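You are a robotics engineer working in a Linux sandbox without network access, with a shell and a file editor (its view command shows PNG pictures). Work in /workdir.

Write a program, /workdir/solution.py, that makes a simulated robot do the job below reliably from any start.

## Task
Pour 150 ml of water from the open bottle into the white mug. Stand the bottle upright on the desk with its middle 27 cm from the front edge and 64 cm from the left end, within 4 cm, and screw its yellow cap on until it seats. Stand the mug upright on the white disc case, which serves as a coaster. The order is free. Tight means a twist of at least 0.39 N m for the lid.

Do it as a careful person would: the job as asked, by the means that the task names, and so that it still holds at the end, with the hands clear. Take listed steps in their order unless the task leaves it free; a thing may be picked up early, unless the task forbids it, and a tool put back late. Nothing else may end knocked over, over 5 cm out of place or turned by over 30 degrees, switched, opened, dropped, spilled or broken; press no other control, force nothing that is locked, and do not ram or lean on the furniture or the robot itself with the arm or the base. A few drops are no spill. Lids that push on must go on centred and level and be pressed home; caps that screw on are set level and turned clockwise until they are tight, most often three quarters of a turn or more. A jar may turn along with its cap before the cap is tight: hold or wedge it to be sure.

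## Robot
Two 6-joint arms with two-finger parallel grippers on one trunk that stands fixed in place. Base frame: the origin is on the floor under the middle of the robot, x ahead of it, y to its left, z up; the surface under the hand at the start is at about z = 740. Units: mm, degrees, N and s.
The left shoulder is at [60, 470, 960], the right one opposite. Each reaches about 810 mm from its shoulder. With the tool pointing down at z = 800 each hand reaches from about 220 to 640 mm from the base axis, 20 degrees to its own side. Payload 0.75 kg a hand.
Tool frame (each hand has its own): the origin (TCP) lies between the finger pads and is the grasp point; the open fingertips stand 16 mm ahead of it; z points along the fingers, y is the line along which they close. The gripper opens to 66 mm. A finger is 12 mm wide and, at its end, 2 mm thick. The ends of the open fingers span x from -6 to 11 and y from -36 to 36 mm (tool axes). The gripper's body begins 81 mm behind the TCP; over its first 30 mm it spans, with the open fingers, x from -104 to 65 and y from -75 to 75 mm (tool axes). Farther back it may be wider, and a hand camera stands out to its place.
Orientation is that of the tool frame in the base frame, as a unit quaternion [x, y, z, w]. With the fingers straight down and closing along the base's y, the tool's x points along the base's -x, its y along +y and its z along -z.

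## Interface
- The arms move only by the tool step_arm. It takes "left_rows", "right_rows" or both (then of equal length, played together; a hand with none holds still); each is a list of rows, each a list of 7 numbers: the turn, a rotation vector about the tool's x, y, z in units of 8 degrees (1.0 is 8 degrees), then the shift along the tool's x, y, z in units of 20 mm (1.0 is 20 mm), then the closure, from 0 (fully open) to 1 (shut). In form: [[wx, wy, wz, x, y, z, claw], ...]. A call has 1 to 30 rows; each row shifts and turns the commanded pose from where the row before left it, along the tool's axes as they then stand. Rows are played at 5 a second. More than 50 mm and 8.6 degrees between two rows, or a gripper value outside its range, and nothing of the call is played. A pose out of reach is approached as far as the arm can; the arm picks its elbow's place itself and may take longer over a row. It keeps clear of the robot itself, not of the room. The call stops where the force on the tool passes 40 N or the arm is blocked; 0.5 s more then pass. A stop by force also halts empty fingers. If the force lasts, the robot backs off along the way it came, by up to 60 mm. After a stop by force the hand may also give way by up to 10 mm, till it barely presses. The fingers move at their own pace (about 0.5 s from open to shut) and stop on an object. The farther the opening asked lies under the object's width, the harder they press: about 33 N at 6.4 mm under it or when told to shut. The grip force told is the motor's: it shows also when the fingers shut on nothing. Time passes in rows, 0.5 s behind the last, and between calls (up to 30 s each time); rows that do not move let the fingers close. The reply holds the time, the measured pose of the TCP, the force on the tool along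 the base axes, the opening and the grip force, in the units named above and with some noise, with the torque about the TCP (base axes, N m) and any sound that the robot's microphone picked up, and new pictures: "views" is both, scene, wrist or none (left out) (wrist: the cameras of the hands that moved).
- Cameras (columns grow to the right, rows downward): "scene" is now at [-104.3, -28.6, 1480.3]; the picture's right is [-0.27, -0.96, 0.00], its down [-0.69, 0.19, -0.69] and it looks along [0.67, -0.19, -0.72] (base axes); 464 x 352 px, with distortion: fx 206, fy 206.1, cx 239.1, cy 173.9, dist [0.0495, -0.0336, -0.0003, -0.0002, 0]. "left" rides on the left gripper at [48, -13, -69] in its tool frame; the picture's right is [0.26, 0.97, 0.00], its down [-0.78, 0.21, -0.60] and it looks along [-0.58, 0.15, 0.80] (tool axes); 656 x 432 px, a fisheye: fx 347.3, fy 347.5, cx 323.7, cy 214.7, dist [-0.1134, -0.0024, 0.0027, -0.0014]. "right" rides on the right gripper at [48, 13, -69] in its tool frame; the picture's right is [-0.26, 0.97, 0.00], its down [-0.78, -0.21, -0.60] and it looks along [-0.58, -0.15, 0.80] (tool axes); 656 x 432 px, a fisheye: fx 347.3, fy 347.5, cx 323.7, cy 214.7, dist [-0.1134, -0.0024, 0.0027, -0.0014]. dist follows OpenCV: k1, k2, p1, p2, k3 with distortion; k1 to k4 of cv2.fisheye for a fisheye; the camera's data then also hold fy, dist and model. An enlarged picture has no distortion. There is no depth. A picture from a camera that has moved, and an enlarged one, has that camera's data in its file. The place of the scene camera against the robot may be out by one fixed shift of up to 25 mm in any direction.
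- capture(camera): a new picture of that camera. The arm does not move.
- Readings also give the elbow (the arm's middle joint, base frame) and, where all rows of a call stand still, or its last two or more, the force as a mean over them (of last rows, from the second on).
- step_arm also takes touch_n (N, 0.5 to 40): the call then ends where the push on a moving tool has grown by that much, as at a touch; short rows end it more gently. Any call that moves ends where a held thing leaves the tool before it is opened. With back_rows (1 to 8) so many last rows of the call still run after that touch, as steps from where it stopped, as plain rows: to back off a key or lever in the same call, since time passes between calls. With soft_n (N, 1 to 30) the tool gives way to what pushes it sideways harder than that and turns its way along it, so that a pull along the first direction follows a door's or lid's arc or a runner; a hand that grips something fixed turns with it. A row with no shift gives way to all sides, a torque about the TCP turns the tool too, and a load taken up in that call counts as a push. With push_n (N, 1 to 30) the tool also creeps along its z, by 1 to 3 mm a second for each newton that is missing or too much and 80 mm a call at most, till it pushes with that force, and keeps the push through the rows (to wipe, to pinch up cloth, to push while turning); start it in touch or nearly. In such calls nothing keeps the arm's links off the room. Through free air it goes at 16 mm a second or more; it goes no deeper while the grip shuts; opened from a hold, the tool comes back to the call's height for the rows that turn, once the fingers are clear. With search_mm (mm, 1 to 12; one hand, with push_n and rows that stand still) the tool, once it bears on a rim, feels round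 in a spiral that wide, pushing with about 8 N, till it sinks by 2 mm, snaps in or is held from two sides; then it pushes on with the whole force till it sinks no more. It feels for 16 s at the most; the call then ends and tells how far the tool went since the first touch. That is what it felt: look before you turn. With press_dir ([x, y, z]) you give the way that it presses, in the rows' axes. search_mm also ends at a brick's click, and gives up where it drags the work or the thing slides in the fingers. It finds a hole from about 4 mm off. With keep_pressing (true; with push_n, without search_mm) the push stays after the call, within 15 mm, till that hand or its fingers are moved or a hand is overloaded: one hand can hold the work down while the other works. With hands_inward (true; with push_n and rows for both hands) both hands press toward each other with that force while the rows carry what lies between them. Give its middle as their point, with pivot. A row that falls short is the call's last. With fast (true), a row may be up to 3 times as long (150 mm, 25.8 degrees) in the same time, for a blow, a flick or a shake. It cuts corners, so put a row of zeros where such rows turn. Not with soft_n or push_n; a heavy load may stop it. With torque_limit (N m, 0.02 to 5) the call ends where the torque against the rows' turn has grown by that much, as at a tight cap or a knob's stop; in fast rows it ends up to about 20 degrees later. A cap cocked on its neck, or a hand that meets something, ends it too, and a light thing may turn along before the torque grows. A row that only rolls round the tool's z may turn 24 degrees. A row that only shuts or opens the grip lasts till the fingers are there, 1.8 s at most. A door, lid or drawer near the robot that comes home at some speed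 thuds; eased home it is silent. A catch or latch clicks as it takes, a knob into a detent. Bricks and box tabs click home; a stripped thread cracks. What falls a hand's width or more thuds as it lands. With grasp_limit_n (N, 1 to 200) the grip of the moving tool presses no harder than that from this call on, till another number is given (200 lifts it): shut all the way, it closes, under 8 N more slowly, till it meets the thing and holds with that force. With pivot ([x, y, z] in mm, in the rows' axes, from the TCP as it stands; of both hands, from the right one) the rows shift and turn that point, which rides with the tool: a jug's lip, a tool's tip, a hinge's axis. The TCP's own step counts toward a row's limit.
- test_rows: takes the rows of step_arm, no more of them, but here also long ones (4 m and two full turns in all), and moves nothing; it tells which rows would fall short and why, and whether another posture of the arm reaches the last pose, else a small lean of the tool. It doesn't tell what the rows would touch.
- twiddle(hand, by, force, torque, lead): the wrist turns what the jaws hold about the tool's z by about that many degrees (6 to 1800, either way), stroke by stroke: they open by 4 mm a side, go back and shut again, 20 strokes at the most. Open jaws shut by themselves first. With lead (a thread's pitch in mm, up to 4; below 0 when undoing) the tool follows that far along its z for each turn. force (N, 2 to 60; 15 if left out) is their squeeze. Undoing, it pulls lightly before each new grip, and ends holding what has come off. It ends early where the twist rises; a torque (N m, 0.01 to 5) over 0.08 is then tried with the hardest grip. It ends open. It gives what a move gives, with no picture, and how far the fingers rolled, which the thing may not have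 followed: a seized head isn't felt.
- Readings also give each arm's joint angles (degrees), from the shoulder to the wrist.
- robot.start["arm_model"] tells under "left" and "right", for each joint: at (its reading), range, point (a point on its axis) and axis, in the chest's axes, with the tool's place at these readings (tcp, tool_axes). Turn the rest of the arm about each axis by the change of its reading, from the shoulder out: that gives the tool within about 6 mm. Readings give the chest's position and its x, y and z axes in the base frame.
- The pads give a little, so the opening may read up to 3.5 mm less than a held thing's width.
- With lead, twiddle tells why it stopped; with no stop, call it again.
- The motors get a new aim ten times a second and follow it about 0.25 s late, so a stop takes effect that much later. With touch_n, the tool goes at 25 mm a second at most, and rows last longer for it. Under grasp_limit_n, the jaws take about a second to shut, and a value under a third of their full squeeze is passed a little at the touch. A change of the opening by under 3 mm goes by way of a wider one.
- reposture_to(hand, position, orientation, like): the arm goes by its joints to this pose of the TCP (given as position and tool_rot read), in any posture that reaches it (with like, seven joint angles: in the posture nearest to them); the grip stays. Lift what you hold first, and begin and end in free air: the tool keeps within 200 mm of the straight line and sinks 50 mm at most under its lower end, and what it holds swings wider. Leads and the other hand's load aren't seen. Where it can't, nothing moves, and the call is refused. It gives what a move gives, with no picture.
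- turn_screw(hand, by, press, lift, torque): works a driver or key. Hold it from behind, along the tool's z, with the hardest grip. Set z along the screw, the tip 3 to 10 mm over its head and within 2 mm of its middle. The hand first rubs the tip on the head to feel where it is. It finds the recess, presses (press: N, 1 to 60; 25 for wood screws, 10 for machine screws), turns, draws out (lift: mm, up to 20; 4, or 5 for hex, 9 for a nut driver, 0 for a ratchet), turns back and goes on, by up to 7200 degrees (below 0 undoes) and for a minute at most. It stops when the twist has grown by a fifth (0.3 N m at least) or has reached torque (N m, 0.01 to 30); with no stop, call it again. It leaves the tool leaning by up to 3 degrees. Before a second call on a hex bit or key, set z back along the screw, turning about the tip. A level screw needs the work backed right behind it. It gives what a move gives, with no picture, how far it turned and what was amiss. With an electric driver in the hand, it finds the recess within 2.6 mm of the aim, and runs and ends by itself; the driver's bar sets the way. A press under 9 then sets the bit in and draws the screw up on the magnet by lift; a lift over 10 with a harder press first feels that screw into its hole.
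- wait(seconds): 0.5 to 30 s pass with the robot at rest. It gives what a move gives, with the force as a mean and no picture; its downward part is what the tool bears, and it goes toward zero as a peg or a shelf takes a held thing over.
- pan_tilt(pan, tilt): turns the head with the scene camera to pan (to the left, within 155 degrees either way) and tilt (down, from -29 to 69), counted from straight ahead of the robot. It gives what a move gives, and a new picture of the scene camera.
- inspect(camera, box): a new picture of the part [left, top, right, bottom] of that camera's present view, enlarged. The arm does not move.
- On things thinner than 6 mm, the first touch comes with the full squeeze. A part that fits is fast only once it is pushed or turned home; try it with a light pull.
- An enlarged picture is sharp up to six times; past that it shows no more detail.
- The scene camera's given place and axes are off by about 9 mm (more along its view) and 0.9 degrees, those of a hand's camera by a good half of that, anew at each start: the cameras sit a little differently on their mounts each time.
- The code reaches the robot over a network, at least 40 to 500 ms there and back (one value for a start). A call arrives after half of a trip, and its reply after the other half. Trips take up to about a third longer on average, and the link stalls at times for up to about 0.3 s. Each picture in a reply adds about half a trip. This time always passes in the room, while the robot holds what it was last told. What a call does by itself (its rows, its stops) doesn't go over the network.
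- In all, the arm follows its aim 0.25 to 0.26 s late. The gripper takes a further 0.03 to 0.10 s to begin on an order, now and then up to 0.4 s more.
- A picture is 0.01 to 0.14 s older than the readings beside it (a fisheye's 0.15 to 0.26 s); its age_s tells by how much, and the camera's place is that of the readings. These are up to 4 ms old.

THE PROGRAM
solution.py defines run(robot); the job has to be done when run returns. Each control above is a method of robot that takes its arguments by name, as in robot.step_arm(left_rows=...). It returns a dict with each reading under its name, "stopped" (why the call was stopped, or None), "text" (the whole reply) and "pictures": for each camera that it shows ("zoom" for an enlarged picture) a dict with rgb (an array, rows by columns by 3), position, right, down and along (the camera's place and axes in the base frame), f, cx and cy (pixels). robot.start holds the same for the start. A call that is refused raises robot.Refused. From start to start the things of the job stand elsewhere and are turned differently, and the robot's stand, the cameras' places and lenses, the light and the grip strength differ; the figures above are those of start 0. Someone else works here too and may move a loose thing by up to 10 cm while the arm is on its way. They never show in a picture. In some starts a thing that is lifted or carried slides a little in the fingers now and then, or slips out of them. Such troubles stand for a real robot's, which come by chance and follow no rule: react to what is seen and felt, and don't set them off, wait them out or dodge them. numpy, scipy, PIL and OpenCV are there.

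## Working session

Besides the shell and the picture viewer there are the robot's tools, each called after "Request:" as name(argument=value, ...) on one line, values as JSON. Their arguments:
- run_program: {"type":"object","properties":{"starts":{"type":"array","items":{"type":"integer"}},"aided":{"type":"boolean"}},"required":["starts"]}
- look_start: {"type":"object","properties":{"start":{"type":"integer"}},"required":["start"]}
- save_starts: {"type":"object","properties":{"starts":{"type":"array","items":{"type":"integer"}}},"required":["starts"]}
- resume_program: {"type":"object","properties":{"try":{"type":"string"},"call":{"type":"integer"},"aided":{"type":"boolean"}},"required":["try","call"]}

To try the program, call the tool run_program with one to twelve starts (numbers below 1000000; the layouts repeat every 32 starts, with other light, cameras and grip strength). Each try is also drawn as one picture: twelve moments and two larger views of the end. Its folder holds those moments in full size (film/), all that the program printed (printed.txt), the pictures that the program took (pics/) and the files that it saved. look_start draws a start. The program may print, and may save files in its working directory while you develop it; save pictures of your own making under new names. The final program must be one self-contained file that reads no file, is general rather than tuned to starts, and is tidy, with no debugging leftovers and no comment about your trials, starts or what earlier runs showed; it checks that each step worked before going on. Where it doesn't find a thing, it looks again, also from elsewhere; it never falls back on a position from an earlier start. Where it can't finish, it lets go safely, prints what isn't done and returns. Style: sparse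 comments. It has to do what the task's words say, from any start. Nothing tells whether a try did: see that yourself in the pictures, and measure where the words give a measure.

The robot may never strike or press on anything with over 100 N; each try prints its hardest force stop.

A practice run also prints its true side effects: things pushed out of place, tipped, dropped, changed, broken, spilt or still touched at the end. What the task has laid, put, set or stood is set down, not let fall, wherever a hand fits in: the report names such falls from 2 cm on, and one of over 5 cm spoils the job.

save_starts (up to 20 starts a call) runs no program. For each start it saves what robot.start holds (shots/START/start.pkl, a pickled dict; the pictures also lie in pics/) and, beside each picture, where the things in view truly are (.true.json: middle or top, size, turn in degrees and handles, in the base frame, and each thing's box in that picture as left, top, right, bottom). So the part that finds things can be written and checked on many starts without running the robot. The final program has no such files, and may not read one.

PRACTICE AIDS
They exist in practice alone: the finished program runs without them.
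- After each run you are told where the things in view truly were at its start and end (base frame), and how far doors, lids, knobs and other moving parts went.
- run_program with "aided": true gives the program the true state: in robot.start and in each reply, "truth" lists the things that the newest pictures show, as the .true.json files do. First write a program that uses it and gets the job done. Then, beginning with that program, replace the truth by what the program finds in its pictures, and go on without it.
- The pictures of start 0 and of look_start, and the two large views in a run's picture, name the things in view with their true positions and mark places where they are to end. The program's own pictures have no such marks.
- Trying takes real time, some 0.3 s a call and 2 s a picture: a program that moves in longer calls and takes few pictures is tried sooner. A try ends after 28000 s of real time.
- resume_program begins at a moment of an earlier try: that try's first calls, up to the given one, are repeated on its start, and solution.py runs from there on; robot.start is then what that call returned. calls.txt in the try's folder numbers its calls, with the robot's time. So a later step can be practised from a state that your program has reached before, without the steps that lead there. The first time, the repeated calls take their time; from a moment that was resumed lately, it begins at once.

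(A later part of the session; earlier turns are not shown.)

View /workdir/pics/m.png

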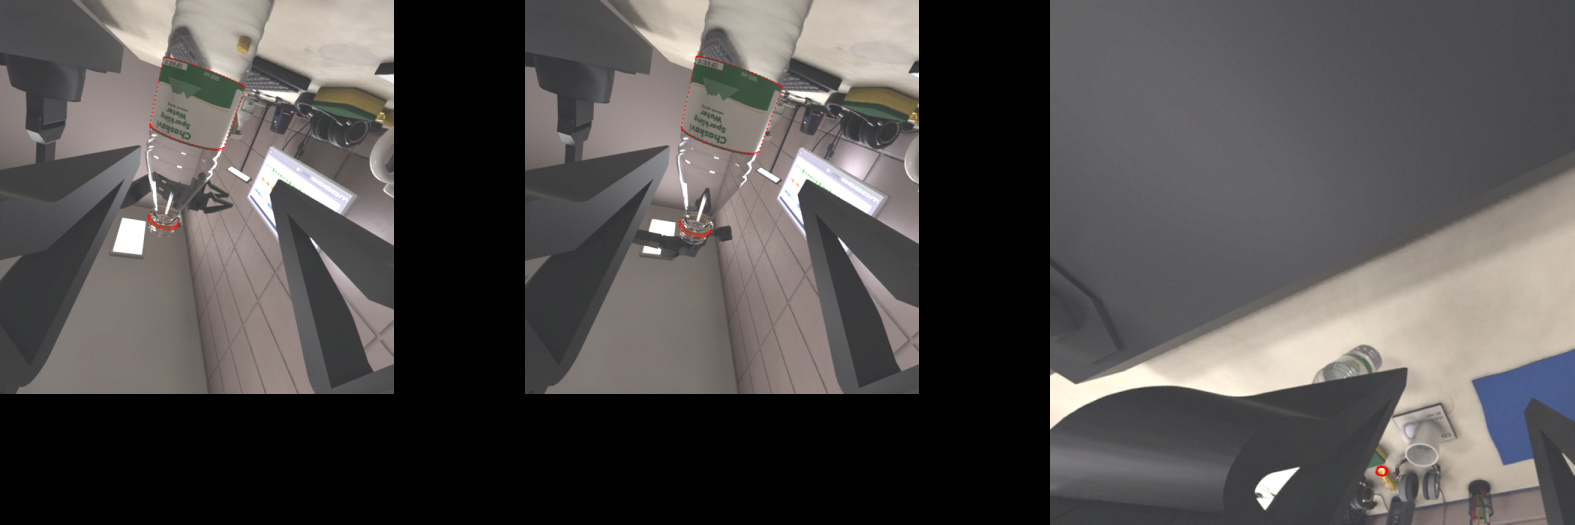

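```bash
cd /workdir && ls && wc -l lib0.py vis.py per.py arm.py job.py && cat arm.py
```

```text
__pycache__
arm.py
dbg.py
dev.py
e.py
ed.py
fin.py
job.py
lg.py
lib0.py
mk.sh
mont.py
old
p1.py
p10.py
p11.py
p12.py
p13.py
p14.py
p15.py
p16.py
p2.py
p3.py
p4.py
p5.py
p6.py
p7.py
p8.py
p9.py
per.py
pics
probe.py
runs
shots
solution.py
start0
state219.pkl
summ.py
sweep.txt
t13.py
t14.py
t15.py
t16.py
t17.py
t18.py
t19.py
t20.py
t21.py
t22.py
t23.py
t24.py
t25.py
t26.py
t27.py
t28.py
t29.py
t30.py
t31.py
t32.py
t33.py
t34.py
t35.py
t36.py
t37.py
t38.py
t39.py
t40.py
t41.py
t42.py
t43.py
t44.py
t45.py
t46.py
t47.py
t48.py
t49.py
t50.py
t51.py
t52.py
t53.py
t7.py
vis.py
x1.py
x2.py
x3.py
  148 lib0.py
  203 vis.py
  103 per.py
  279 arm.py
  617 job.py
 1350 total


def enlarge(robot, camera, view, points, margin):
    points = np.asarray(points, float).reshape(-1, 3)
    uv = view.pixel((points[:, None] + margin * np.vstack([np.eye(3), -np.eye(3)])).reshape(-1, 3))
    size = np.array(view.rgb.shape[1::-1], float)
    half = np.clip(np.ptp(uv, axis=0), size / 6, size) / 2
    mid = np.clip((uv.min(0) + uv.max(0)) / 2, half, size - half)
    return View(robot.inspect(camera=camera, box=[float(x) for x in (*(mid - half), *(mid + half))])["pictures"]["zoom"])


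class Head:
    def __init__(self, robot):
        self.robot = robot
        self.view = None

    def face(self, pan=0, tilt=48):
        self.view = View(self.robot.pan_tilt(pan=pan, tilt=tilt)["pictures"]["scene"])

    def look(self, points, margin):
        view = enlarge(self.robot, "scene", self.view, points, margin)
        keep(view)
        return view

    def see(self, kind, guess, span=0):
        view = self.look(guess([kind.low * UP, kind.high * UP]), kind.radius + span + 15)
        if span:
            guess = best(view, kind.shapes[-1], guess, grid((span, 1.5), (span, 1.5), (0, 1)), 1.5)
        found = fit(view, kind.shapes[-1], guess, (30, 30, 30, 0.5, 0.5, 3 * (kind is COASTER)))
        log('   spot', kind.name, found.p, found.score)
        if kind is MUG:
            yaws = np.arange(0, 360, 4)
            found.R = turn(UP, yaws[handle_scores(view, Pose(found.p), yaws).argmax()])
        return found


DESK_Z, SAFE_Z, EASY_REACH = 740.0, 1055.0, 585.0
STAND_FRONT, STAND_TOP = 170.0, 835.0
# balls (x, y, z, radius) that enclose the open hand, in tool axes
HAND = np.array([[2, 35, 8, 8], [2, -35, 8, 8], [0, 45, -30, 18], [0, -45, -30, 18], [0, 55, -75, 25], [0, -55, -75, 25],
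                 [0, 55, -105, 25], [0, -55, -105, 25], [45, 0, -85, 25], [-80, 0, -100, 28], [-40, 0, -110, 35],
                 [0, 0, -120, 50], [0, 0, -160, 45], [0, 0, -200, 50]], float)


class Arm:
    def __init__(self, robot, side):
        self.robot, self.side = robot, side
        self.outward = 1 if side == "left" else -1
        model = robot.start["arm_model"][side]
        joints = np.array([model["point"][i] for i in (1, 3, 5)] + [model["tcp"]]) + robot.start["chest position"]
        self.shoulder, self.links = joints[0], np.linalg.norm(np.diff(joints, axis=0), axis=1)
        self.take(robot.start)
        self.aim = self.goal = self.pose
        self.claw, self.opening = 0.0, 66
        self.lens = robot.start["pictures"][side]
        view = View(self.lens)
        self.told = self.mount = self.pose.inverse() * Pose(view.p, view.R)
        self.bias = np.zeros(3)
        self.parked = None
        self.way_back = None

    def take(self, reply):
        s = self.side
        self.reply = reply
        self.pose = Pose(reply[s + "_position"], Rot.from_quat(reply[s + "_tool_rot"]).as_matrix())
        self.roll = reply[s + "_joint angles"][-1]
        self.width = reply[s + "_width"]
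        self.twist = -np.array(reply[s + "_ft_torque"]) @ self.pose.up
        self.push = reply[s + "_ft_force"][2]
        return reply

    @property
    def eye(self):
        return self.pose * self.mount

    def radial(self, p):
        return bearing(p - self.shoulder)

    def wrist(self, pose):
        return pose.p - self.links[2] * pose.up - self.shoulder

    def drawn_in(self, pose):
        wrist = self.wrist(pose)
        excess = np.hypot(*wrist[:2]) - np.sqrt(EASY_REACH ** 2 - wrist[2] ** 2)
        return pose.moved(-max(excess, 0) * along(bearing(wrist)))

    def posture(self, pose):
        """Balls round the hand and forearm, and the degrees left before the arm is stretched, folded or singular."""
        wrist = self.wrist(pose)
        fold = np.degrees(np.arccos(min(np.linalg.norm(wrist) / self.links[:2].sum(), 1)))
        slope = np.degrees(np.arctan2(np.hypot(*wrist[:2]), wrist[2]))
        forearm = np.sin(np.radians(slope + fold)) * along(bearing(wrist)) + np.cos(np.radians(slope + fold)) * UP
        bend = np.degrees(np.arccos(np.clip(forearm @ pose.up, -1, 1)))
        balls = np.r_[np.c_[pose(HAND[:, :3]), HAND[:, 3]],
                      [[*(self.shoulder + wrist - back * forearm), 42] for back in (50, 100, 150, 200)]]
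        return balls, min((fold - 12) / 2, 66 - fold, 78 - slope + fold, (bend - 12) / 2, 120 - bend)

    def room(self, poses, posts=()):
        """The least margin along these poses, in mm or fifths of a degree; below zero they won't do."""
        balls, ease = map(np.array, zip(*map(self.posture, poses)))
        gaps = [np.maximum(balls[..., 0] - STAND_FRONT, balls[..., 2] - STAND_TOP)]
        gaps += [np.maximum(apart(balls[..., :3], post[:3]) - post[3], balls[..., 2] - post[2]) for post in posts]
        return min((np.array(gaps) - balls[..., 3]).min() - 8, 5 * ease.min(), 20)

    def play(self, poses, rest=0, **options):
        rows, last = [], self.aim
        for pose in poses:
            rows.append([*(rotvec(last.R.T @ pose.R) / 8), *(last.local(pose.p) / 20), self.claw])
            last = pose
        rows = np.array(rows + [[0] * 6 + [self.claw]] * rest).tolist()
        for i in range(0, len(rows), 30):
            reply = self.take(self.robot.step_arm(**{self.side + "_rows": rows[i:i + 30]}, **options))
            stopped = reply["stopped"] or poses and next((key for key in reply if "out of reach" in key), None)
            log_move(self)
            if stopped:
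                self.aim = self.goal = self.pose
                raise (Jolted if "force" in stopped else Missed)(f"the {self.side} arm stopped: {stopped}")
        self.aim = last

    def through(self, poses, speed=35, spin=7, rest=0, within=None):
        """Moves by the poses, keeping the lead that the command needs over the soft joints."""
        shift, twist = self.aim.p - self.goal.p, self.aim.R @ self.goal.R.T
        steps = [self.aim]
        for pose in poses:
            a, b = steps[-1], Pose(pose.p + shift, twist @ pose.R)
            rows = max(1, np.linalg.norm(b.p - a.p) / speed, np.linalg.norm(rotvec(b.R @ a.R.T)) / spin)
            steps += a.toward(b, int(np.ceil(rows)))
        self.parked, self.goal = None, poses[-1]
        self.play(steps[1:], max(rest, 2 if within else 0))
        if self.way_back:
            self.way_back = self.way_back + poses
        if within:
            self.trim(within)

    def go(self, pose, **options):
        downward = pose.p[2] < self.goal.p[2] - 3
        try:
            self.through([pose], **options)
        except Jolted:
            # Far out, the joints' friction alone can read as a force that stops the arm.
            if downward:
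                raise
            log('JOLT')
            self.through([pose], **options)

    def trim(self, within):
        for _ in range(6):
            d, w = self.goal.p - self.pose.p, rotvec(self.goal.R @ self.pose.R.T)
            if np.linalg.norm(d * [1, 1, 0.5]) < within and np.linalg.norm(w) < 0.5 + 0.4 * within:
                break
            aim = Pose(self.aim.p + np.clip(d * [0.8, 0.8, 0.6], -8, 8), spun(np.clip(0.6 * w, -2, 2)) @ self.aim.R)
            if np.linalg.norm(aim.p - self.goal.p - 15 * UP) > 45:
                break
            self.play([aim], 2)

    def catch_up(self, within):
        """Like trim, in one slow move that leaves the tool's turn as it is."""
        d = np.clip(self.goal.p - self.pose.p, -25, 25)
        if np.linalg.norm(d) > within:
            self.play(self.aim.toward(self.aim.moved(0.85 * d), 5), 2)

    def roll_by(self, angle, pivot=(0, 0, 0), **options):
        centre, back = self.goal * Pose(pivot), Pose(pivot).inverse()
        self.through([centre * Pose([0, 0, 0], turn(UP, angle * t / 3)) * back for t in (1, 2, 3)], **options)

    def park(self, sideways=False):
        if self.parked is not sideways:
            if sideways:
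                heading = -8 * self.outward
                pose = Pose(self.shoulder + 460 * along(heading) + 100 * UP, attitude(heading, 90))
            else:
                pose = Pose(self.shoulder + 340 * along(0) + 140 * UP, attitude(0, 0))
            self.take(self.robot.reposture_to(hand=self.side, position=pose.p.tolist(), like=[0, 20, 0, 100, 0, 0, 0],
                                              orientation=Rot.from_matrix(pose.R).as_quat().tolist()))
            self.aim = self.goal = pose
            self.parked = sideways
            log_move(self)

    def open(self, opening=None):
        self.opening = opening or self.opening
        self.claw, self.way_back = 1 - self.opening / 66, None
        self.play([], 4)

    def close(self, widths, gently=False):
        self.claw, self.widths = 1.0, widths
        if gently:
            self.play([], 6, grasp_limit_n=8)
        self.play([], 5, grasp_limit_n=200)
        check(self.holds(), f"the {self.side} hand's grip missed")

    def holds(self):
        return self.claw == 1 and self.widths[0] < self.width < self.widths[1]

    def lift(self, height):
        self.way_back = [self.goal.moved(height * UP)]
        self.go(self.goal.moved(height * UP), speed=6, within=4)
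        self.check_load()

    def check_load(self):
        check(self.holds(), f"the {self.side} hand lost what it held")

    def press(self, force, rows, **options):
        self.play([], rows, push_n=force, press_dir=(self.aim.R.T @ -UP).tolist(), **options)
        self.aim = self.goal = self.pose

    def sink(self, seat):
        """Lowers the tool in small steps that steer it sideways, until it bears lightly or is down at the seat."""
        self.goal, deepest = seat, self.aim.p[2] - (self.pose.p[2] - seat.p[2]) - 22
        for _ in range(20):
            d, w = seat.p - self.pose.p, rotvec(seat.R @ self.pose.R.T)
            if d[2] > -1.2 or self.aim.p[2] < deepest or self.push > 20:
                break
            down = 2.5 * (apart(d, 0) < 1.2 or d[2] > -SEAT - 1)
            self.play([Pose(self.aim.p + np.clip(0.6 * d, -1.5, 1.5) * [1, 1, 0] - down * UP, spun(0.4 * w) @ self.aim.R)], 2)
        self.play([self.aim.moved(-3 * UP)], 2)

    def set_down(self):
        self.press(4, 22)
        self.way_back = None

    def leave(self):
        """Puts back what is still carried, lets go and withdraws upward."""
        if self.parked is not None:
            return
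        if self.way_back is not None and self.holds():
            while self.way_back:
                rest = self.way_back[:-1]
                self.go(self.way_back[-1], speed=10, spin=4, within=8)
                self.way_back = rest
            self.set_down()
        self.way_back = None
        if self.width > 1:
            self.open()
        sideways = bool(self.goal.up[2] > -0.4)
        height = max(SAFE_Z - self.goal.p[2], 0)
        way = [self.goal.moved(min(h, height) * UP) for h in (40, 80, height)]
        if sideways:
            way[-1].R = attitude(bearing(self.goal.up), 90)
        way = [self.drawn_in(pose) for pose in way]
        self.through(way[:2], speed=5)
        self.go(way[2], speed=15)
        self.park(sideways)

    def look(self, points, margin):
        view = View(self.lens)
        view.p, view.R = self.eye.p, self.eye.R
        view = enlarge(self.robot, self.side, view, points, margin)
        self.pose = Pose(view.p, view.R) * self.told.inverse()
        view.p, view.R = self.eye.p, self.eye.R
        keep(view, self)
        return view

    def see(self, kind, guess, span=6, tilt=6):
        ends = guess([kind.low * UP, kind.high * UP])
        view, g = self.look(ends, kind.radius + span), kind.grain
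        shifts = sight_grid(view, ends.mean(0), span, g, 0.7 * span, 3 * g)
        found = [guess] + likely(view, kind.shapes[0], guess, shifts, g, 1 + span // 5, 7 * g)
        for shape in kind.shapes:
            found = [fit(view, shape, f, (30, 30, 30, tilt, tilt, 0), g * np.array([2.5, 2, 1.5, 1, 0.6, 0.4])) for f in found]
        log('   cands', span, np.array([f.score for f in found]) * 100)
        guess = max(found, key=lambda f: f.score)
        log('   see', kind.name, guess.p, guess.up[:2] * 57.3, guess.score, 'in tool', self.pose.local(guess(kind.high * UP)))
        check(guess.score > (0.8 if span > 30 else 0.7) * kind.least, f"the {self.side} hand's camera lost sight of the {kind.name}")
        return guess

    def calibrate(self):
        """Finds the camera's true mount from the fingertips, seen against the bare desk."""
        for x, y, heading in ((280, 400, 80), (290, 350, 100), (300, 300, 60)):
            low = Pose([x, y * self.outward, DESK_Z + 100], attitude(-heading * self.outward, 0))
            self.through([Pose([*low.p[:2], SAFE_Z], low.R), low], speed=45, spin=8, rest=5)
            view, shape = self.look(self.pose([[0, 42, 10], [0, -42, 10]]), 14), finger_shape(self.width)
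            found = best(view, shape, self.pose, grid((16, 1.2), (16, 1.2), (16, 2)) @ view.R.T, 1.2)
            found = fit(view, shape, found, (9, 9, 9, 0.5, 0.5, 0.5), (2, 1.5, 1, 0.6, 0.4))
            log('calib', self.side, found.score, (found.inverse() * Pose(view.p, view.R)).p - self.told.p)
            self.go(Pose([*low.p[:2], SAFE_Z], low.R), speed=45)
            if found.score > 0.7:
                self.mount = found.inverse() * Pose(view.p, view.R)
                break
        self.park()
```

```bash
cd /workdir && sed -n 1,480p job.py
```

```text
FROM_FRONT, FROM_LEFT = 270.0, 640.0
ML_PER_MM = np.pi * (MUG_R - MUG_WALL) ** 2 / 1e3
LEVEL, LEAST_LEVEL = MUG_FLOOR + 150 / ML_PER_MM, MUG_FLOOR + 140 / ML_PER_MM
REST_TILT, FIRST_TILT, LAST_TILT = 59.0, 79.5, 92.0
RISE = 9.0  # mm of level for each further degree of tilt, at the most
TIGHT, SEAT = 0.39, 7.0  # N m, and how far the cap sinks before its thread takes
TRIES = 8
GRIP_Z, CARRY, STAGE, SWING = 100.0, 25.0, 22.0, 5.0
BOTTLE_WIDTH, WALL_WIDTH, CAP_WIDTH = (48, 65), (1.5, 20), (22, 35)


def stood(kind, found, eye, z):
    """Slides what was found along the line of sight until it stands at the height z."""
    half = (kind.low + kind.high) / 2 * found.up
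    return Pose(on_level(eye, found.p + half, z + half[2]) - half, found.R, found.score)


def side_hold(bottle, heading, back=0.0, z=GRIP_Z, lean=80):
    plumb = upright(bottle.up)
    R = plumb @ attitude(heading, lean)
    return Pose(bottle.p + plumb @ (z * UP - back * along(heading)) - 2.5 * R[:, 0], R)


def side_way(bottle, heading):
    high = SAFE_Z - DESK_Z
    return [side_hold(bottle, heading, *stage)
            for stage in ((100, high, 90), (95, 120), (60, 170), (0, 170), (0, GRIP_Z), (0, high, 90))]


def rim_hold(mug, heading, side, lean):
    """Pinches the wall as deep as the leaning finger fits in, so that a sliding mug lands before it is out."""
    plumb, slope = upright(mug.up), np.tan(np.radians(lean + 15))
    depth = np.clip(46 / slope, 20, 36)
    run = depth * slope
    sag = 35 - np.sqrt(35 ** 2 - (run / 2 + 4) ** 2)
    tip = (MUG_H - depth) * UP + side * (37 - sag / 2) * along(heading + 90) + (run / 2 - 10) * along(heading)
    R = plumb @ attitude(heading, lean)
    return Pose(mug.p + plumb @ tip - R @ [7.5, 0, 16], R)


def top_hold(top, up, heading, above=0.0):
    return Pose(top + (6 + above) * up, upright(up) @ attitude(heading, 0))


def route(start, end, centre, gap=145):
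    """Stages from start to end that bend round the near side of the centre."""
    ends = [(max(apart(p, centre), gap), bearing(p - centre) % 360) for p in (start, end)]
    bow = np.array([start, *(centre + r * along(a) for r, a in np.linspace(*ends, 12)), end])
    length = np.r_[0, np.cumsum(apart(bow[1:], bow[:-1]))]
    marks = np.linspace(0, length[-1], int(length[-1] / STAGE) + 2)[1:]
    return [np.array([np.interp(m, length, bow[:, 0]), np.interp(m, length, bow[:, 1]), start[2]]) for m in marks]


Pinch = namedtuple("Pinch", "arm room cost first last side lean poses")


class Hold:
    """How the bottle sits in a hand."""

    def __init__(self, arm, bottle, heading):
        self.arm, self.heading = arm, heading
        self.plumb = turn(UP, -heading) @ upright(bottle.up) @ turn(UP, heading)
        self.inside = arm.pose.inverse() * Pose(bottle.p, turn(UP, heading) @ self.plumb)
        self.waist, self.width = self.inside(GRIP_Z * UP), arm.width

    def tool(self, waist, heading, tilt=0.0):
        R = turn(UP, heading) @ turn([1, 0, 0], tilt) @ self.plumb
        return Pose(waist + self.arm.bias - GRIP_Z * R[:, 2], R) * self.inside.inverse()

    def bottle(self):
        return (self.arm.pose * self.inside).moved(-self.arm.bias)

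    def renew(self):
        """Looks how the bottle sits now. It hangs low over the desk, so after a mishap it can go down right here."""
        self.arm.way_back = []
        self.arm.check_load()
        self.inside = self.arm.pose.inverse() * self.arm.see(BOTTLE, self.arm.pose * self.inside, 24)
        slid, self.width = np.linalg.norm(self.inside(GRIP_Z * UP) - self.waist), self.arm.width
        log('slid', slid, self.arm.width)
        check(slid < 13, "the bottle has slid in the fingers")


class Job:
    def __init__(self, robot):
        self.robot, self.head = robot, Head(robot)
        self.arms = self.left, self.right = Arm(robot, "left"), Arm(robot, "right")
        self.desk, self.goal = DESK_Z, None
        self.at = {}
        self.level, self.capped, self.tight = 0.0, False, False

    # Places are kept as the scene camera sees them; arm.bias carries them over to an arm.

    def settle(self, kind, found, eye):
        raised = stood(kind, found, eye, self.desk + CASE[2])
        if kind is MUG and COASTER in self.at and apart(raised.p, self.at[COASTER].p) < CASE[0] / 2:
            return raised
        return stood(kind, found, eye, self.desk)

    def spot(self, kind, guess, span=0):
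        return self.settle(kind, self.head.see(kind, guess, span), self.head.view.p)

    def overview(self, eye, span):
        middle = np.array([470, -50, self.desk])
        return eye.look(middle + grid((span - 40, span - 40), (span, span), (0, 1)), 20), middle

    def scan(self, kind, view, middle, span):
        found = Pose(middle)
        for guess in guesses(view, kind, middle, span):
            found = max(found, self.spot(kind, guess), key=lambda f: f.score)
            if found.score > kind.sure:
                break
        return found

    def find(self, *kinds, needed=True):
        missing = list(kinds)
        for pan, span in ((0, 260), (-25, 320), (25, 320))[:3 if needed else 1]:
            if pan:
                self.head.face(pan)
            view, middle = self.overview(self.head, span)
            for kind in list(missing):
                found = self.scan(kind, view, middle, span)
                if found.score > kind.least:
                    self.at[kind] = found
                    missing.remove(kind)
            if pan:
                self.head.face()
            if not missing:
                return True
        if needed:
            for kind in missing:
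                self.find_by_hand(kind)
        return needed

    def find_by_hand(self, kind):
        for arm in self.arms:
            arm.park()
            arm.go(Pose([300, 190 * arm.outward - 50, SAFE_Z + 40], attitude(-35 * arm.outward, 0)), rest=5)
            view, middle = self.overview(arm, 260)
            fits = [fit(view, kind.shapes[-1], guess, (30, 30, 30, 5, 5, 3 * (kind is COASTER)))
                    for guess in guesses(view, kind, middle + arm.bias, 260)]
            found = max(fits, key=lambda f: f.score)
            arm.park()
            if found.score > kind.least:
                self.at[kind] = Pose([*(found.p - arm.bias)[:2], self.desk], found.R)
                return
        raise Missed(f"the {kind.name} is nowhere to be seen")

    def recheck(self, *kinds):
        """Stops the step if one of these has been moved; an arm may hide it, so it has to show elsewhere."""
        for kind in kinds:
            found = self.spot(kind, self.at[kind])
            if found.score < kind.sure:
                view, middle = self.overview(self.head, 260)
                found = self.scan(kind, view, self.at[kind].p, 130)
            if found.score > kind.sure and apart(found.p, self.at[kind].p) > 12:
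                self.at[kind] = found
                raise Missed(f"the {kind.name} has been moved")

    def sight(self, arm, kind):
        """Finds the thing with the hand's camera, and from that how the arm's readings lie against the scene camera."""
        found = arm.see(kind, Pose(self.at[kind].p + arm.bias), 55)
        self.recheck(kind)
        arm.bias = found.p - self.at[kind].p
        return found

    def posts(self, arm, *kinds):
        return [np.r_[self.at[kind]([x, 0, top]) + arm.bias, r] for kind in kinds for x, top, r in kind.posts]

    def measure_desk(self):
        self.head.face()
        self.find(BOTTLE, MUG)
        heights = [self.head.see(kind, self.at[kind]).p[2] for kind in (BOTTLE, MUG)]
        self.desk = np.clip(np.mean(heights), DESK_Z - 35, DESK_Z + 35)
        for arm in self.arms:
            arm.bias = (DESK_Z - self.desk) * UP
        self.find(BOTTLE, MUG, CAP)
        # The robot's stand hides the front edge, except far to the right.
        end_gap = self.desk_edge([430, 520], along(-90), 130, ((0, 48), (20, 48)))
        front_gap = self.desk_edge([130, -1050], along(0), 220, ((-45, 40), (-55, 42)))
        self.goal = self.at[CAP].p + [FROM_FRONT - front_gap, end_gap - FROM_LEFT, 0]
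        log('desk', self.desk, 'goal', self.goal, 'from cap', self.goal - self.at[CAP].p)

    def desk_edge(self, near, inward, half, glances):
        """The edge's distance from the cap, with both seen in one pose of the head."""
        middle, run = np.array([*near, self.desk]), half * np.cross(UP, inward)
        for glance in glances:
            self.head.face(*glance)
            cap = self.spot(CAP, self.at[CAP], 40)
            view = self.head.look([middle + a * run + b * inward for a, b in product((1, -1), (130, -130))], 10)
            edge = find_edge(view, middle, inward, half)
            self.head.face()
            if edge.score > 0.5 and cap.score > CAP.least:
                return edge.local(cap.p) @ inward
        raise Missed("an edge of the desk isn't seen")

    def side_heading(self, arm, place, stages=slice(None), margin=0):
        bottle, posts = Pose(place + arm.bias), self.posts(arm, MUG)
        room, heading = max((arm.room(side_way(bottle, arm.radial(bottle.p) + a)[stages], posts) - abs(a) / 20,
                             arm.radial(bottle.p) + a) for a in range(-50, 51, 10))
        return heading if room > margin else None

    def take_bottle(self, arm):
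        heading = self.side_heading(arm, self.at[BOTTLE].p)
        check(heading is not None, f"the {arm.side} hand has no way to the bottle")
        high, low = side_way(Pose(self.at[BOTTLE].p + arm.bias), heading)[:2]
        arm.park(sideways=True)
        arm.open(66)
        arm.go(high)
        self.recheck(BOTTLE, MUG)
        arm.go(low, speed=25, rest=5)
        bottle = self.sight(arm, BOTTLE)
        check(arm.room(side_way(Pose(bottle.p), heading), self.posts(arm, MUG)) > -8, f"the {arm.side} hand lacks room")
        arm.go(side_hold(bottle, heading, 60, 115), speed=10, within=4)
        bottle = arm.see(BOTTLE, bottle, 10)
        # The label fills the open jaws, so they go round the taper and slide down from there.
        arm.through([side_hold(bottle, heading, 60, 170), side_hold(bottle, heading, 0, 170)], speed=8, within=3)
        arm.go(side_hold(bottle, heading, 0, 138), speed=4, within=2)
        bottle = arm.see(BOTTLE, bottle)
        arm.go(side_hold(bottle, heading), speed=4, within=2)
        arm.close(BOTTLE_WIDTH, gently=True)
        held = arm.see(BOTTLE, bottle)
        found = self.spot(BOTTLE, self.at[BOTTLE], 30)
        arm.bias = held.p - (found if found.score > BOTTLE.least else self.at[BOTTLE]).p
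        log('bias', arm.side, arm.bias)
        log_true(self.robot, 'bottle')
        return Hold(arm, Pose(held.p, bottle.R), heading)

    def carry(self, hold, place, heading):
        arm = hold.arm
        if arm.way_back is None:
            arm.lift(CARRY)
            hold.renew()
        start = np.array([*hold.bottle().p[:2], self.desk + GRIP_Z + CARRY])
        points = route(start, place, self.at[MUG].p)
        for point, turned in zip(points, np.linspace(hold.heading, heading, len(points) + 1)[1:]):
            arm.way_back, hold.heading = [], turned
            arm.go(hold.tool(point, hold.heading), speed=8, spin=3)
            if point is points[-1] or abs(arm.width - hold.width) > 0.9:
                hold.renew()
        log_true(self.robot, 'bottle')

    def put_bottle(self, hold, place):
        heading = self.side_heading(hold.arm, place, slice(4, 5))
        check(heading is not None, f"the {hold.arm.side} hand can't put the bottle down there")
        self.carry(hold, place, heading)
        hold.arm.go(hold.tool(place + (GRIP_Z + 15) * UP, hold.heading), speed=5, within=5)
        hold.arm.set_down()
        hold.arm.leave()
        log_true(self.robot, 'bottle')

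    def free_place(self, near, cap_gap, suits):
        gaps = {MUG: 175, COASTER: 175, CAP: cap_gap}
        places = self.goal + grid((220, 10), (220, 10), (0, 1))
        places = places[(places[:, 0] < self.goal[0] + 45) & (places[:, 1] > self.goal[1] - 45)]
        for share, place in product((1, 0.86, 0.72), places[np.argsort(apart(places, near))]):
            if (all(apart(place, self.at[kind].p) > share * gap for kind, gap in gaps.items() if kind in self.at)
                    and self.side_heading(self.right, place, margin=8) is not None and suits(place)):
                log('place', place, place - self.goal)
                return place
        raise Missed("there is no free place for the bottle")

    def pinches(self):
        """The ways to carry the mug to the case by its wall, leaving the bottle aside; the easiest first."""
        ways = []
        for arm, lean, side in product(self.arms, (15, 22, 30, 37, 44, 50, 55), (1, -1)):
            mug, seat = Pose(self.at[MUG].p + arm.bias), Pose(self.at[COASTER](CASE[2] * UP) + arm.bias)
            for a, b in product(range(-60, 61, 10), (-15, 0, 15)):
                first, last = arm.radial(mug.p) + a, arm.radial(seat.p) + b
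                view = Pose(mug.p - 90 * along(first) + 200 * UP, attitude(first, 0.6 * lean - 8))
                high = arm.drawn_in(Pose([*view.p[:2], SAFE_Z], view.R))
                pick, put = rim_hold(mug, first, side, lean), rim_hold(seat, last, side, lean)
                room = arm.room([view, pick, put, put.moved(60 * UP)])
                if room > -8:
                    room = min(room, arm.room([pick], self.posts(arm, MUG)[1:]))
                    ways.append(Pinch(arm, room, (lean / 20) ** 2 + (abs(a) + abs(b)) / 25, first, last, side, lean,
                                      [high, *high.toward(view, 2), *view.toward(pick, 4), *pick.toward(put, 4)]))
        return sorted(ways, key=lambda way: way.cost - way.room)

    def plan_pinch(self, ways, bottle, margin=2):
        """The easiest of these ways with the bottle standing there, unless the bottle leaves too little room."""
        if not ways or apart(np.linspace(self.at[MUG].p, self.at[COASTER].p, 12), bottle).min() < 130:
            return None
        margin, free = min(margin, max(way.room for way in ways) - 3), []
        for way in ways:
            posts = [np.r_[bottle + way.arm.bias + top * UP, r] for _, top, r in BOTTLE.posts]
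            room = min(way.room, way.arm.room(way.poses, posts))
            if room > max(margin, -8):
                free.append(way._replace(room=room))
        return min(free, key=lambda way: way.cost - way.room, default=None)

    def mug_seated(self):
        return COASTER in self.at and apart(self.at[MUG].p, self.at[COASTER].p) < 24

    def clear_way(self):
        self.find(CAP, needed=False)
        ways = self.pinches()[:40] if COASTER in self.at else None
        place = self.free_place(self.goal, 85, lambda p: ways is None or self.plan_pinch(ways, p, 10))
        self.put_bottle(self.take_bottle(self.right), place)
        self.find(COASTER, BOTTLE, MUG)

    def seat_mug(self):
        if not self.mug_seated():
            self.find(COASTER, needed=False)
        self.find(BOTTLE, MUG)
        if self.mug_seated():
            return
        way = COASTER in self.at and self.plan_pinch(self.pinches(), self.at[BOTTLE].p)
        if not way:
            self.clear_way()
            way = self.plan_pinch(self.pinches(), self.at[BOTTLE].p, -3)
            check(way, "neither hand has a way to the mug")
        arm, first, (high, _, view) = way.arm, way.first, way.poses[:3]
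        arm.park()
        arm.open(44)
        arm.go(high)
        self.recheck(BOTTLE, MUG)
        arm.go(view, speed=25, rest=5)
        mug = self.sight(arm, MUG)
        self.recheck(COASTER)
        way = self.plan_pinch([w for w in self.pinches() if w.arm is arm and abs(w.first - first) < 15], self.at[BOTTLE].p, -3)
        log('pinch', way and (way.arm.side, *np.round(way[1:7])))
        check(way, f"the {arm.side} hand has no way to the mug")
        arm.go(rim_hold(mug, way.first, way.side, way.lean).moved(62 * UP), speed=15, spin=5, within=3)
        mug = arm.see(MUG, mug, 10)
        arm.go(rim_hold(mug, way.first, way.side, way.lean), speed=6, within=3)
        arm.close(WALL_WIDTH)
        log_true(self.robot, 'mug')
        pick, width, spin = arm.goal, arm.width, turn(UP, way.last - way.first)
        seat = mug.p + self.at[COASTER](CASE[2] * UP) - self.at[MUG].p - SWING * along(way.last)
        put = Pose(seat + spin @ (pick.p - mug.p), spin @ pick.R)
        arm.lift(put.p[2] - pick.p[2] + 20)
        log_true(self.robot, 'mug')
        arm.way_back = []
        for stage in arm.goal.toward(put.moved(18 * UP), int(apart(pick.p, put.p) / 28) + 1):
            check(arm.width > 0.72 * width, "the mug has slid in the fingers")
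            arm.go(stage, speed=10, spin=3, within=6)
            log_true(self.robot, 'mug')
        arm.trim(4)
        arm.check_load()
        log_true(self.robot, 'mug')
        arm.set_down()
        arm.leave()
        log_true(self.robot, 'mug', 'disc case')
        self.find(MUG)
        self.recheck(COASTER)
        check(self.mug_seated(), "the mug isn't on the middle of the case")

    def workable(self, place, margin):
        """Whether the left hand can hold the bottle there while the right one works on its top."""
        above = top_hold(place + self.right.bias + CROWN * UP, UP, self.right.radial(place), 60)
        return self.right.room([above]) > margin and self.side_heading(self.left, place, margin=margin) is not None

    def station(self):
        return self.free_place(self.goal + [-70, 70, 0], 140, lambda place: self.workable(place, 10))

    def overlook(self, heading):
        """Posts the left hand's camera beside the mug; gives the frame that carries places round the rim over to it."""
        arm, R, rim = self.left, attitude(heading, 45), self.at[MUG](MUG_H * UP)
        arm.park()
        arm.open(66)
        arm.go(Pose(rim + arm.bias + 35 * UP - 200 * R[:, 2], R), speed=25, rest=8)
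        mug = arm.see(MUG, self.sight(arm, MUG))
        return Pose(mug(MUG_H * UP), upright(mug.up)) * Pose(-rim)

    def watch_pour(self, hold, beside):
        """How far the bottle's ring is from where the arm has it, and the level in the mug, if it shows."""
        hold.arm.check_load()
        guess, mug = hold.bottle(), self.at[MUG]
        view = self.head.look([guess(LABEL_LOW * UP), guess(MOUTH * UP), mug(MUG_H * UP)], 45)
        bottle = best(view, bottle_shape, guess, grid((36, 1.5), (36, 1.5), (0, 1)), 1.5)
        bottle = fit(view, bottle_shape, bottle, (10, 10, 10, 4, 4, 0), (6, 4, 3, 2, 1.2, 0.8))
        ring = on_level(view.p, bottle(RING_LOW * UP), guess(RING_LOW * UP)[2])
        rim = fit(view, mug_shape, mug, (10, 10, 10, 0.5, 0.5, 0))
        level, score = waterline(view, rim)
        log('watch', bottle.score, 'ring off', ring - guess(RING_LOW * UP), 'tilt', float(np.degrees(np.arccos(guess.up[2]))), float(np.degrees(np.arccos(bottle.up[2]))), 'rim', rim.score, rim.p - mug.p, 'level', level, score)
        log_true(self.robot, 'bottle')
        check(rim.score > 0.3 and apart(rim(MUG_H * UP), mug(MUG_H * UP)) < 15, "the mug has been moved")
        check(bottle.score > 0.15, "the bottle isn't seen over the mug")
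        neck = self.left.see(NECK, beside * bottle.moved(ring - bottle(RING_LOW * UP)), 24, 2)
        log('beside', beside.local(neck(RING_LOW * UP)) - ring, crossing(view.p, ring, beside.local(self.left.eye.p), beside.local(neck(RING_LOW * UP))) - ring, 'guess z', guess(RING_LOW * UP)[2] - self.desk)
        ring = crossing(view.p, ring, *beside.local([self.left.eye.p, neck(RING_LOW * UP)]))
        log('ring', ring - mug(MUG_H * UP))
        return ring - guess(RING_LOW * UP), level if score > 0.5 else None

    def pour(self):
        if self.level > LEAST_LEVEL:
            return
        self.seat_mug()
        self.find(CAP)
        station, arm, mug = self.station(), self.right, self.at[MUG].p
        # From the mug's right the arm has the shortest reach, and the hand leaves the view into the mug free.
        heading, drift = bearing(mug - self.head.view.p) + 18, np.zeros(3)

        def waist(tilt, back):
            reach = np.interp(tilt, [REST_TILT, 70], [136, 119])
            return mug - drift + reach * along(heading - 90) - back * along(heading)

        def poised(tilt, back=0):
            return hold.tool(waist(tilt, back) + (MUG_H + 38) * UP, heading, -tilt)

        beside = self.overlook(heading - 90)
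        hold = self.take_bottle(arm)
        self.carry(hold, waist(0, 100), heading)
        self.recheck(MUG)
        arm.way_back = [arm.goal]
        arm.through([poised(tilt, 100) for tilt in (0, 25, 45, REST_TILT)], speed=8, spin=3, within=6)
        arm.go(poised(REST_TILT), speed=8, within=5)
        # The level shows only while nothing flows, so the water goes in by doses, each at a steeper tilt.
        tilt, dry, way_back = None, 0, arm.way_back
        for _ in range(30):
            arm.way_back = way_back
            seen, level = self.watch_pour(hold, beside)
            check(level or not self.level, "the water's level no longer shows")
            dry = dry + 1 if level and level < self.level + 0.5 else 0
            self.level = level or 0
            if self.level > LEVEL - 1.7 or tilt and tilt > LAST_TILT:
                break
            off, drift = np.linalg.norm(seen - drift), seen
            if off > 7:
                arm.go(poised(REST_TILT), speed=4, rest=3)
                continue
            step = max((LEVEL - 0.8 - level) / RISE, min(0.15 * dry, 0.4)) if level else 1.3
            tilt = tilt + step if tilt else FIRST_TILT
            arm.through([poised(70), poised(73)], spin=2, rest=2)
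            arm.catch_up(7)
            arm.go(poised(77), spin=1.5)
            arm.go(poised(tilt), spin=0.5, rest=15)
            log('dose', tilt, float(np.degrees(np.arccos(hold.bottle().up[2]))))
            log_true(self.robot, 'bottle')
            arm.go(poised(70), spin=3, rest=4)
            arm.go(poised(REST_TILT), spin=3, rest=4)
        arm.go(poised(REST_TILT, 100), speed=8, within=6)
        arm.through([poised(tilt, 100) for tilt in (45, 25, 0)], speed=8, spin=3)
        hold.renew()
        self.put_bottle(hold, station)
        self.left.leave()
        self.gauge()
        check(self.level > LEAST_LEVEL, "there is too little water in the mug")

    def gauge(self):
        view = self.head.look([self.at[MUG](MUG_H * UP)], 55)
        level, score = waterline(view, fit(view, mug_shape, self.at[MUG], (10, 10, 10, 0.5, 0.5, 0)))
        log('gauge', level, score)
        if score > 0.5:
            self.level = level

    def take_top(self, kind, thing, heights, span):
        """Closes the right hand on the cap from above."""
        arm, heading = self.right, bearing(-self.right.goal.R[:, 0])
        for above in heights:
            arm.go(top_hold(thing(kind.high * UP), thing.up, heading, above), speed=above / 5, within=1 + above / 20)
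            thing, span = arm.see(kind, thing, span, 3), 5
        arm.go(top_hold(thing(kind.high * UP), thing.up, heading, 1), speed=3, within=1.5)
        arm.close(CAP_WIDTH)
        return thing

    def hover(self, kind, roll, back=0):
        arm, place = self.right, self.at[kind].p + self.right.bias
        arm.park()
        arm.open(48)
        arm.go(arm.drawn_in(Pose([*(place - back * along(arm.radial(place)))[:2], SAFE_Z - 30], attitude(arm.radial(place), 0))))
        self.recheck(kind)
        arm.roll_by(roll, spin=8, rest=2)
        return Pose(place)

    def take_cap(self):
        """Lifts the cap; gives its rim in the tool's frame, and the desk's height and normal as this arm has them."""
        arm = self.right
        cap = self.at[CAP](CAP_H * UP) + arm.bias
        other = self.left.pose(HAND[:, :3]) - self.left.bias + arm.bias
        posts = self.posts(arm, BOTTLE, MUG) + list(np.c_[other + np.outer(HAND[:, 3], UP), HAND[:, 3]])
        rooms = {roll: arm.room([top_hold(cap, UP, arm.radial(cap) - roll)], posts) for roll in range(-150, 121, 30)}
        roll = max(rooms, key=lambda roll: min(rooms[roll], 10) - roll / 100)
        log('cap rooms', roll, np.round(list(rooms.values())))
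        check(rooms[roll] > -6, "the right hand has no way to the cap")
        cap = self.take_top(CAP, self.hover(CAP, roll), (75, 35, 15), 40)
        log_true(self.robot, 'lid')
        cap = arm.see(CAP, cap, 4, 3)
```

```bash
cd /workdir && sed -n 478,620p job.py; cat ed.py; cat mk.sh; cat fin.py
```

```text
        cap = self.take_top(CAP, self.hover(CAP, roll), (75, 35, 15), 40)
        log_true(self.robot, 'lid')
        cap = arm.see(CAP, cap, 4, 3)
        rim = arm.pose.local(cap.p)
        arm.lift(CARRY)
        return rim, cap.p[2], cap.up, roll

    def set_cap(self):
        arm = self.right
        # The held cap hides much of the hand's view, so the neck is looked for first.
        neck = arm.see(NECK, self.hover(BOTTLE, 0, 25), 45, 1)
        log_true(self.robot, 'bottle')
        rim, floor, up, roll = self.take_cap()
        neck = Pose([*neck.p[:2], floor], upright(up))
        R = upright(up) @ attitude(arm.radial(neck.p) - roll, 0)

        def over(gap):
            return Pose(neck((MOUTH + gap) * UP) - R @ rim, R)

        arm.go(Pose([*arm.goal.p[:2], over(45).p[2]], arm.goal.R), speed=18, within=8)
        arm.go(over(40), speed=18, within=5)
        arm.check_load()
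        held = arm.see(CAP, arm.pose * Pose(rim, turn([1, 0, 0], 180)), 4)
        log('rim', rim, arm.pose.local(held.p))
        rim = arm.pose.local(held.p)
        for gap, span in ((30, 20), (14, 5), (5, 4)):
            neck = stood(NECK, arm.see(NECK, neck, span, 1), arm.eye.p, floor)
            arm.go(over(gap), speed=3, within=1 + gap / 15)
            log_true(self.robot, 'lid', 'bottle')
        arm.check_load()
        neck = stood(NECK, arm.see(NECK, neck, 4, 1), arm.eye.p, floor)
        # One camera tells the place least well along the tool's x, so the cap is tried that way first.
        for again, (x, y) in enumerate(((0.5, 0), (3, 0), (-2, 0), (0.5, 2.5), (0.5, -2.5), (5.5, 0), (-4.5, 0))):
            seat = over(-SEAT).moved(R @ [x, y, 0])
            if again:
                arm.go(seat.moved((SEAT + 5) * UP), speed=3, within=1.5)
            arm.sink(seat)
            arm.check_load()
            log('sunk', arm.pose.p - seat.p)
            log_true(self.robot, 'lid', 'bottle')
            if arm.pose.p[2] < seat.p[2] + 4.5:
                return neck, rim
        raise Missed("the cap doesn't go onto the neck")

    def screw(self, neck, pivot):
        arm, turned = self.right, 0
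        for _ in range(4):
            twists = []
            while arm.roll < 150:
                rise = twists[-1] - min(twists[0], 0.15) if twists else 0
                step = 4 if rise > 0.15 else 10 if turned > 190 or self.capped else 25
                arm.roll_by(step, pivot, spin=5)
                arm.check_load()
                turned += step
                twists.append(arm.twist)
                log('twist', turned, float(twists[-1]))
                log_true(self.robot, 'lid', 'bottle')
                rise = np.array(twists) - min(twists[0], 0.15)
                check(self.capped or turned > 130 or rise[-1] < 0.3, "the cap jams")
                if rise[-1] > 1.35 * TIGHT or len(rise) > 4 and rise[-4:].min() > 1.08 * TIGHT:
                    self.capped, arm.way_back = True, None
                    return
            self.capped = True
            arm.open()
            arm.go(Pose(arm.pose.p + 25 * UP, arm.goal.R), speed=5, within=3)
            arm.roll_by(-150 - arm.roll, spin=8)
            neck, pivot = self.take_top(TOP, neck, (25, 15), 8), (0, 0, 0)
        raise Missed("the cap doesn't get tight")

    def close_bottle(self):
        if self.tight:
            return
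        self.find(BOTTLE, MUG)
        place = self.at[BOTTLE].p
        if self.capped and self.spot(TOP, self.at[BOTTLE]).score < TOP.sure:
            self.capped = False
        if not self.capped:
            self.find(CAP)
        if not self.workable(place, 0) or not self.capped and apart(place, self.at[CAP].p) < 125:
            station = self.station()
            if apart(station, place) > 15:
                self.put_bottle(self.take_bottle(self.right), station)
                self.find(BOTTLE)
        hold = self.take_bottle(self.left)
        if self.capped:
            self.screw(self.take_top(TOP, self.hover(BOTTLE, -150), (45, 25, 15), 25), (0, 0, 0))
        else:
            self.screw(*self.set_cap())
        self.tight = True
        self.right.leave()
        log_true(self.robot, 'lid', 'bottle')
        self.put_bottle(hold, self.goal)

    def stand_bottle(self):
        self.find(BOTTLE, MUG)
        if apart(self.at[BOTTLE].p, self.goal) > 18:
            arm = self.left if self.side_heading(self.right, self.at[BOTTLE].p) is None else self.right
            self.put_bottle(self.take_bottle(arm), self.goal)
            self.find(BOTTLE)
            check(apart(self.at[BOTTLE].p, self.goal) < 18, "the bottle stands off its place")

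    def set_up(self):
        for arm in self.arms:
            arm.calibrate()
        self.measure_desk()

    def let_go(self):
        for arm in (self.right, self.left):
            for _ in range(8):
                try:
                    arm.leave()
                    break
                except (Missed, self.robot.Refused) as trouble:
                    print(f"withdrawing the {arm.side} hand: {trouble}")

    def attempt(self, step):
        for _ in range(TRIES):
            try:
                log('=====', step.__name__)
                step()
                return True
            except (Missed, self.robot.Refused) as trouble:
                print(f"{step.__name__}: {trouble}")
                log('MISSED', trouble)
                log_true(self.robot, 'lid', 'bottle', 'mug')
                self.let_go()
        return False


def run(robot):
    robot = Tape(robot, *TAPE)
    job = Job(robot)
    steps = [(job.set_up, "finding the things"), (job.seat_mug, "standing the mug on the case"),
             (job.pour, "pouring the water"), (job.close_bottle, "screwing the cap on"),
             (job.seat_mug, "checking the mug"), (job.stand_bottle, "standing the bottle in its place")]
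    for i, (step, _) in enumerate(steps):
        if not job.attempt(step):
            print("Not done:", "; ".join(what for _, what in steps[i:]))
            return
    print(f"Done, with about {(job.level - MUG_FLOOR) * ML_PER_MM:.0f} ml in the mug.")
def sub(f,a,b):
    s=open(f).read(); assert s.count(a)==1,(f,a,s.count(a)); open(f,'w').write(s.replace(a,b))
cat lib0.py vis.py per.py dbg.py arm.py $@ > solution.py; python3 -m py_compile solution.py; date
import re
s=''.join(open(f).read().strip('\n')+'\n\n\n' for f in ('lib0.py','vis.py','per.py','arm.py','job.py')).rstrip('\n')+'\n'
s=''.join(l for l in s.splitlines(True) if not re.match(r'\s*(log|log_move|log_true|keep)\(|\s*robot = Tape',l))
s=s.replace('''        view = enlarge(self.robot, "scene", self.view, points, margin)
        return view
''','''        return enlarge(self.robot, "scene", self.view, points, margin)
''')
open('solution.py','w').write(s); compile(s,'solution.py','exec')
print(len(s.splitlines()),'lines; longest',max(map(len,s.splitlines())), [w for w in ('log_','Tape','keep(','truth','open(\'') if w in s])
```

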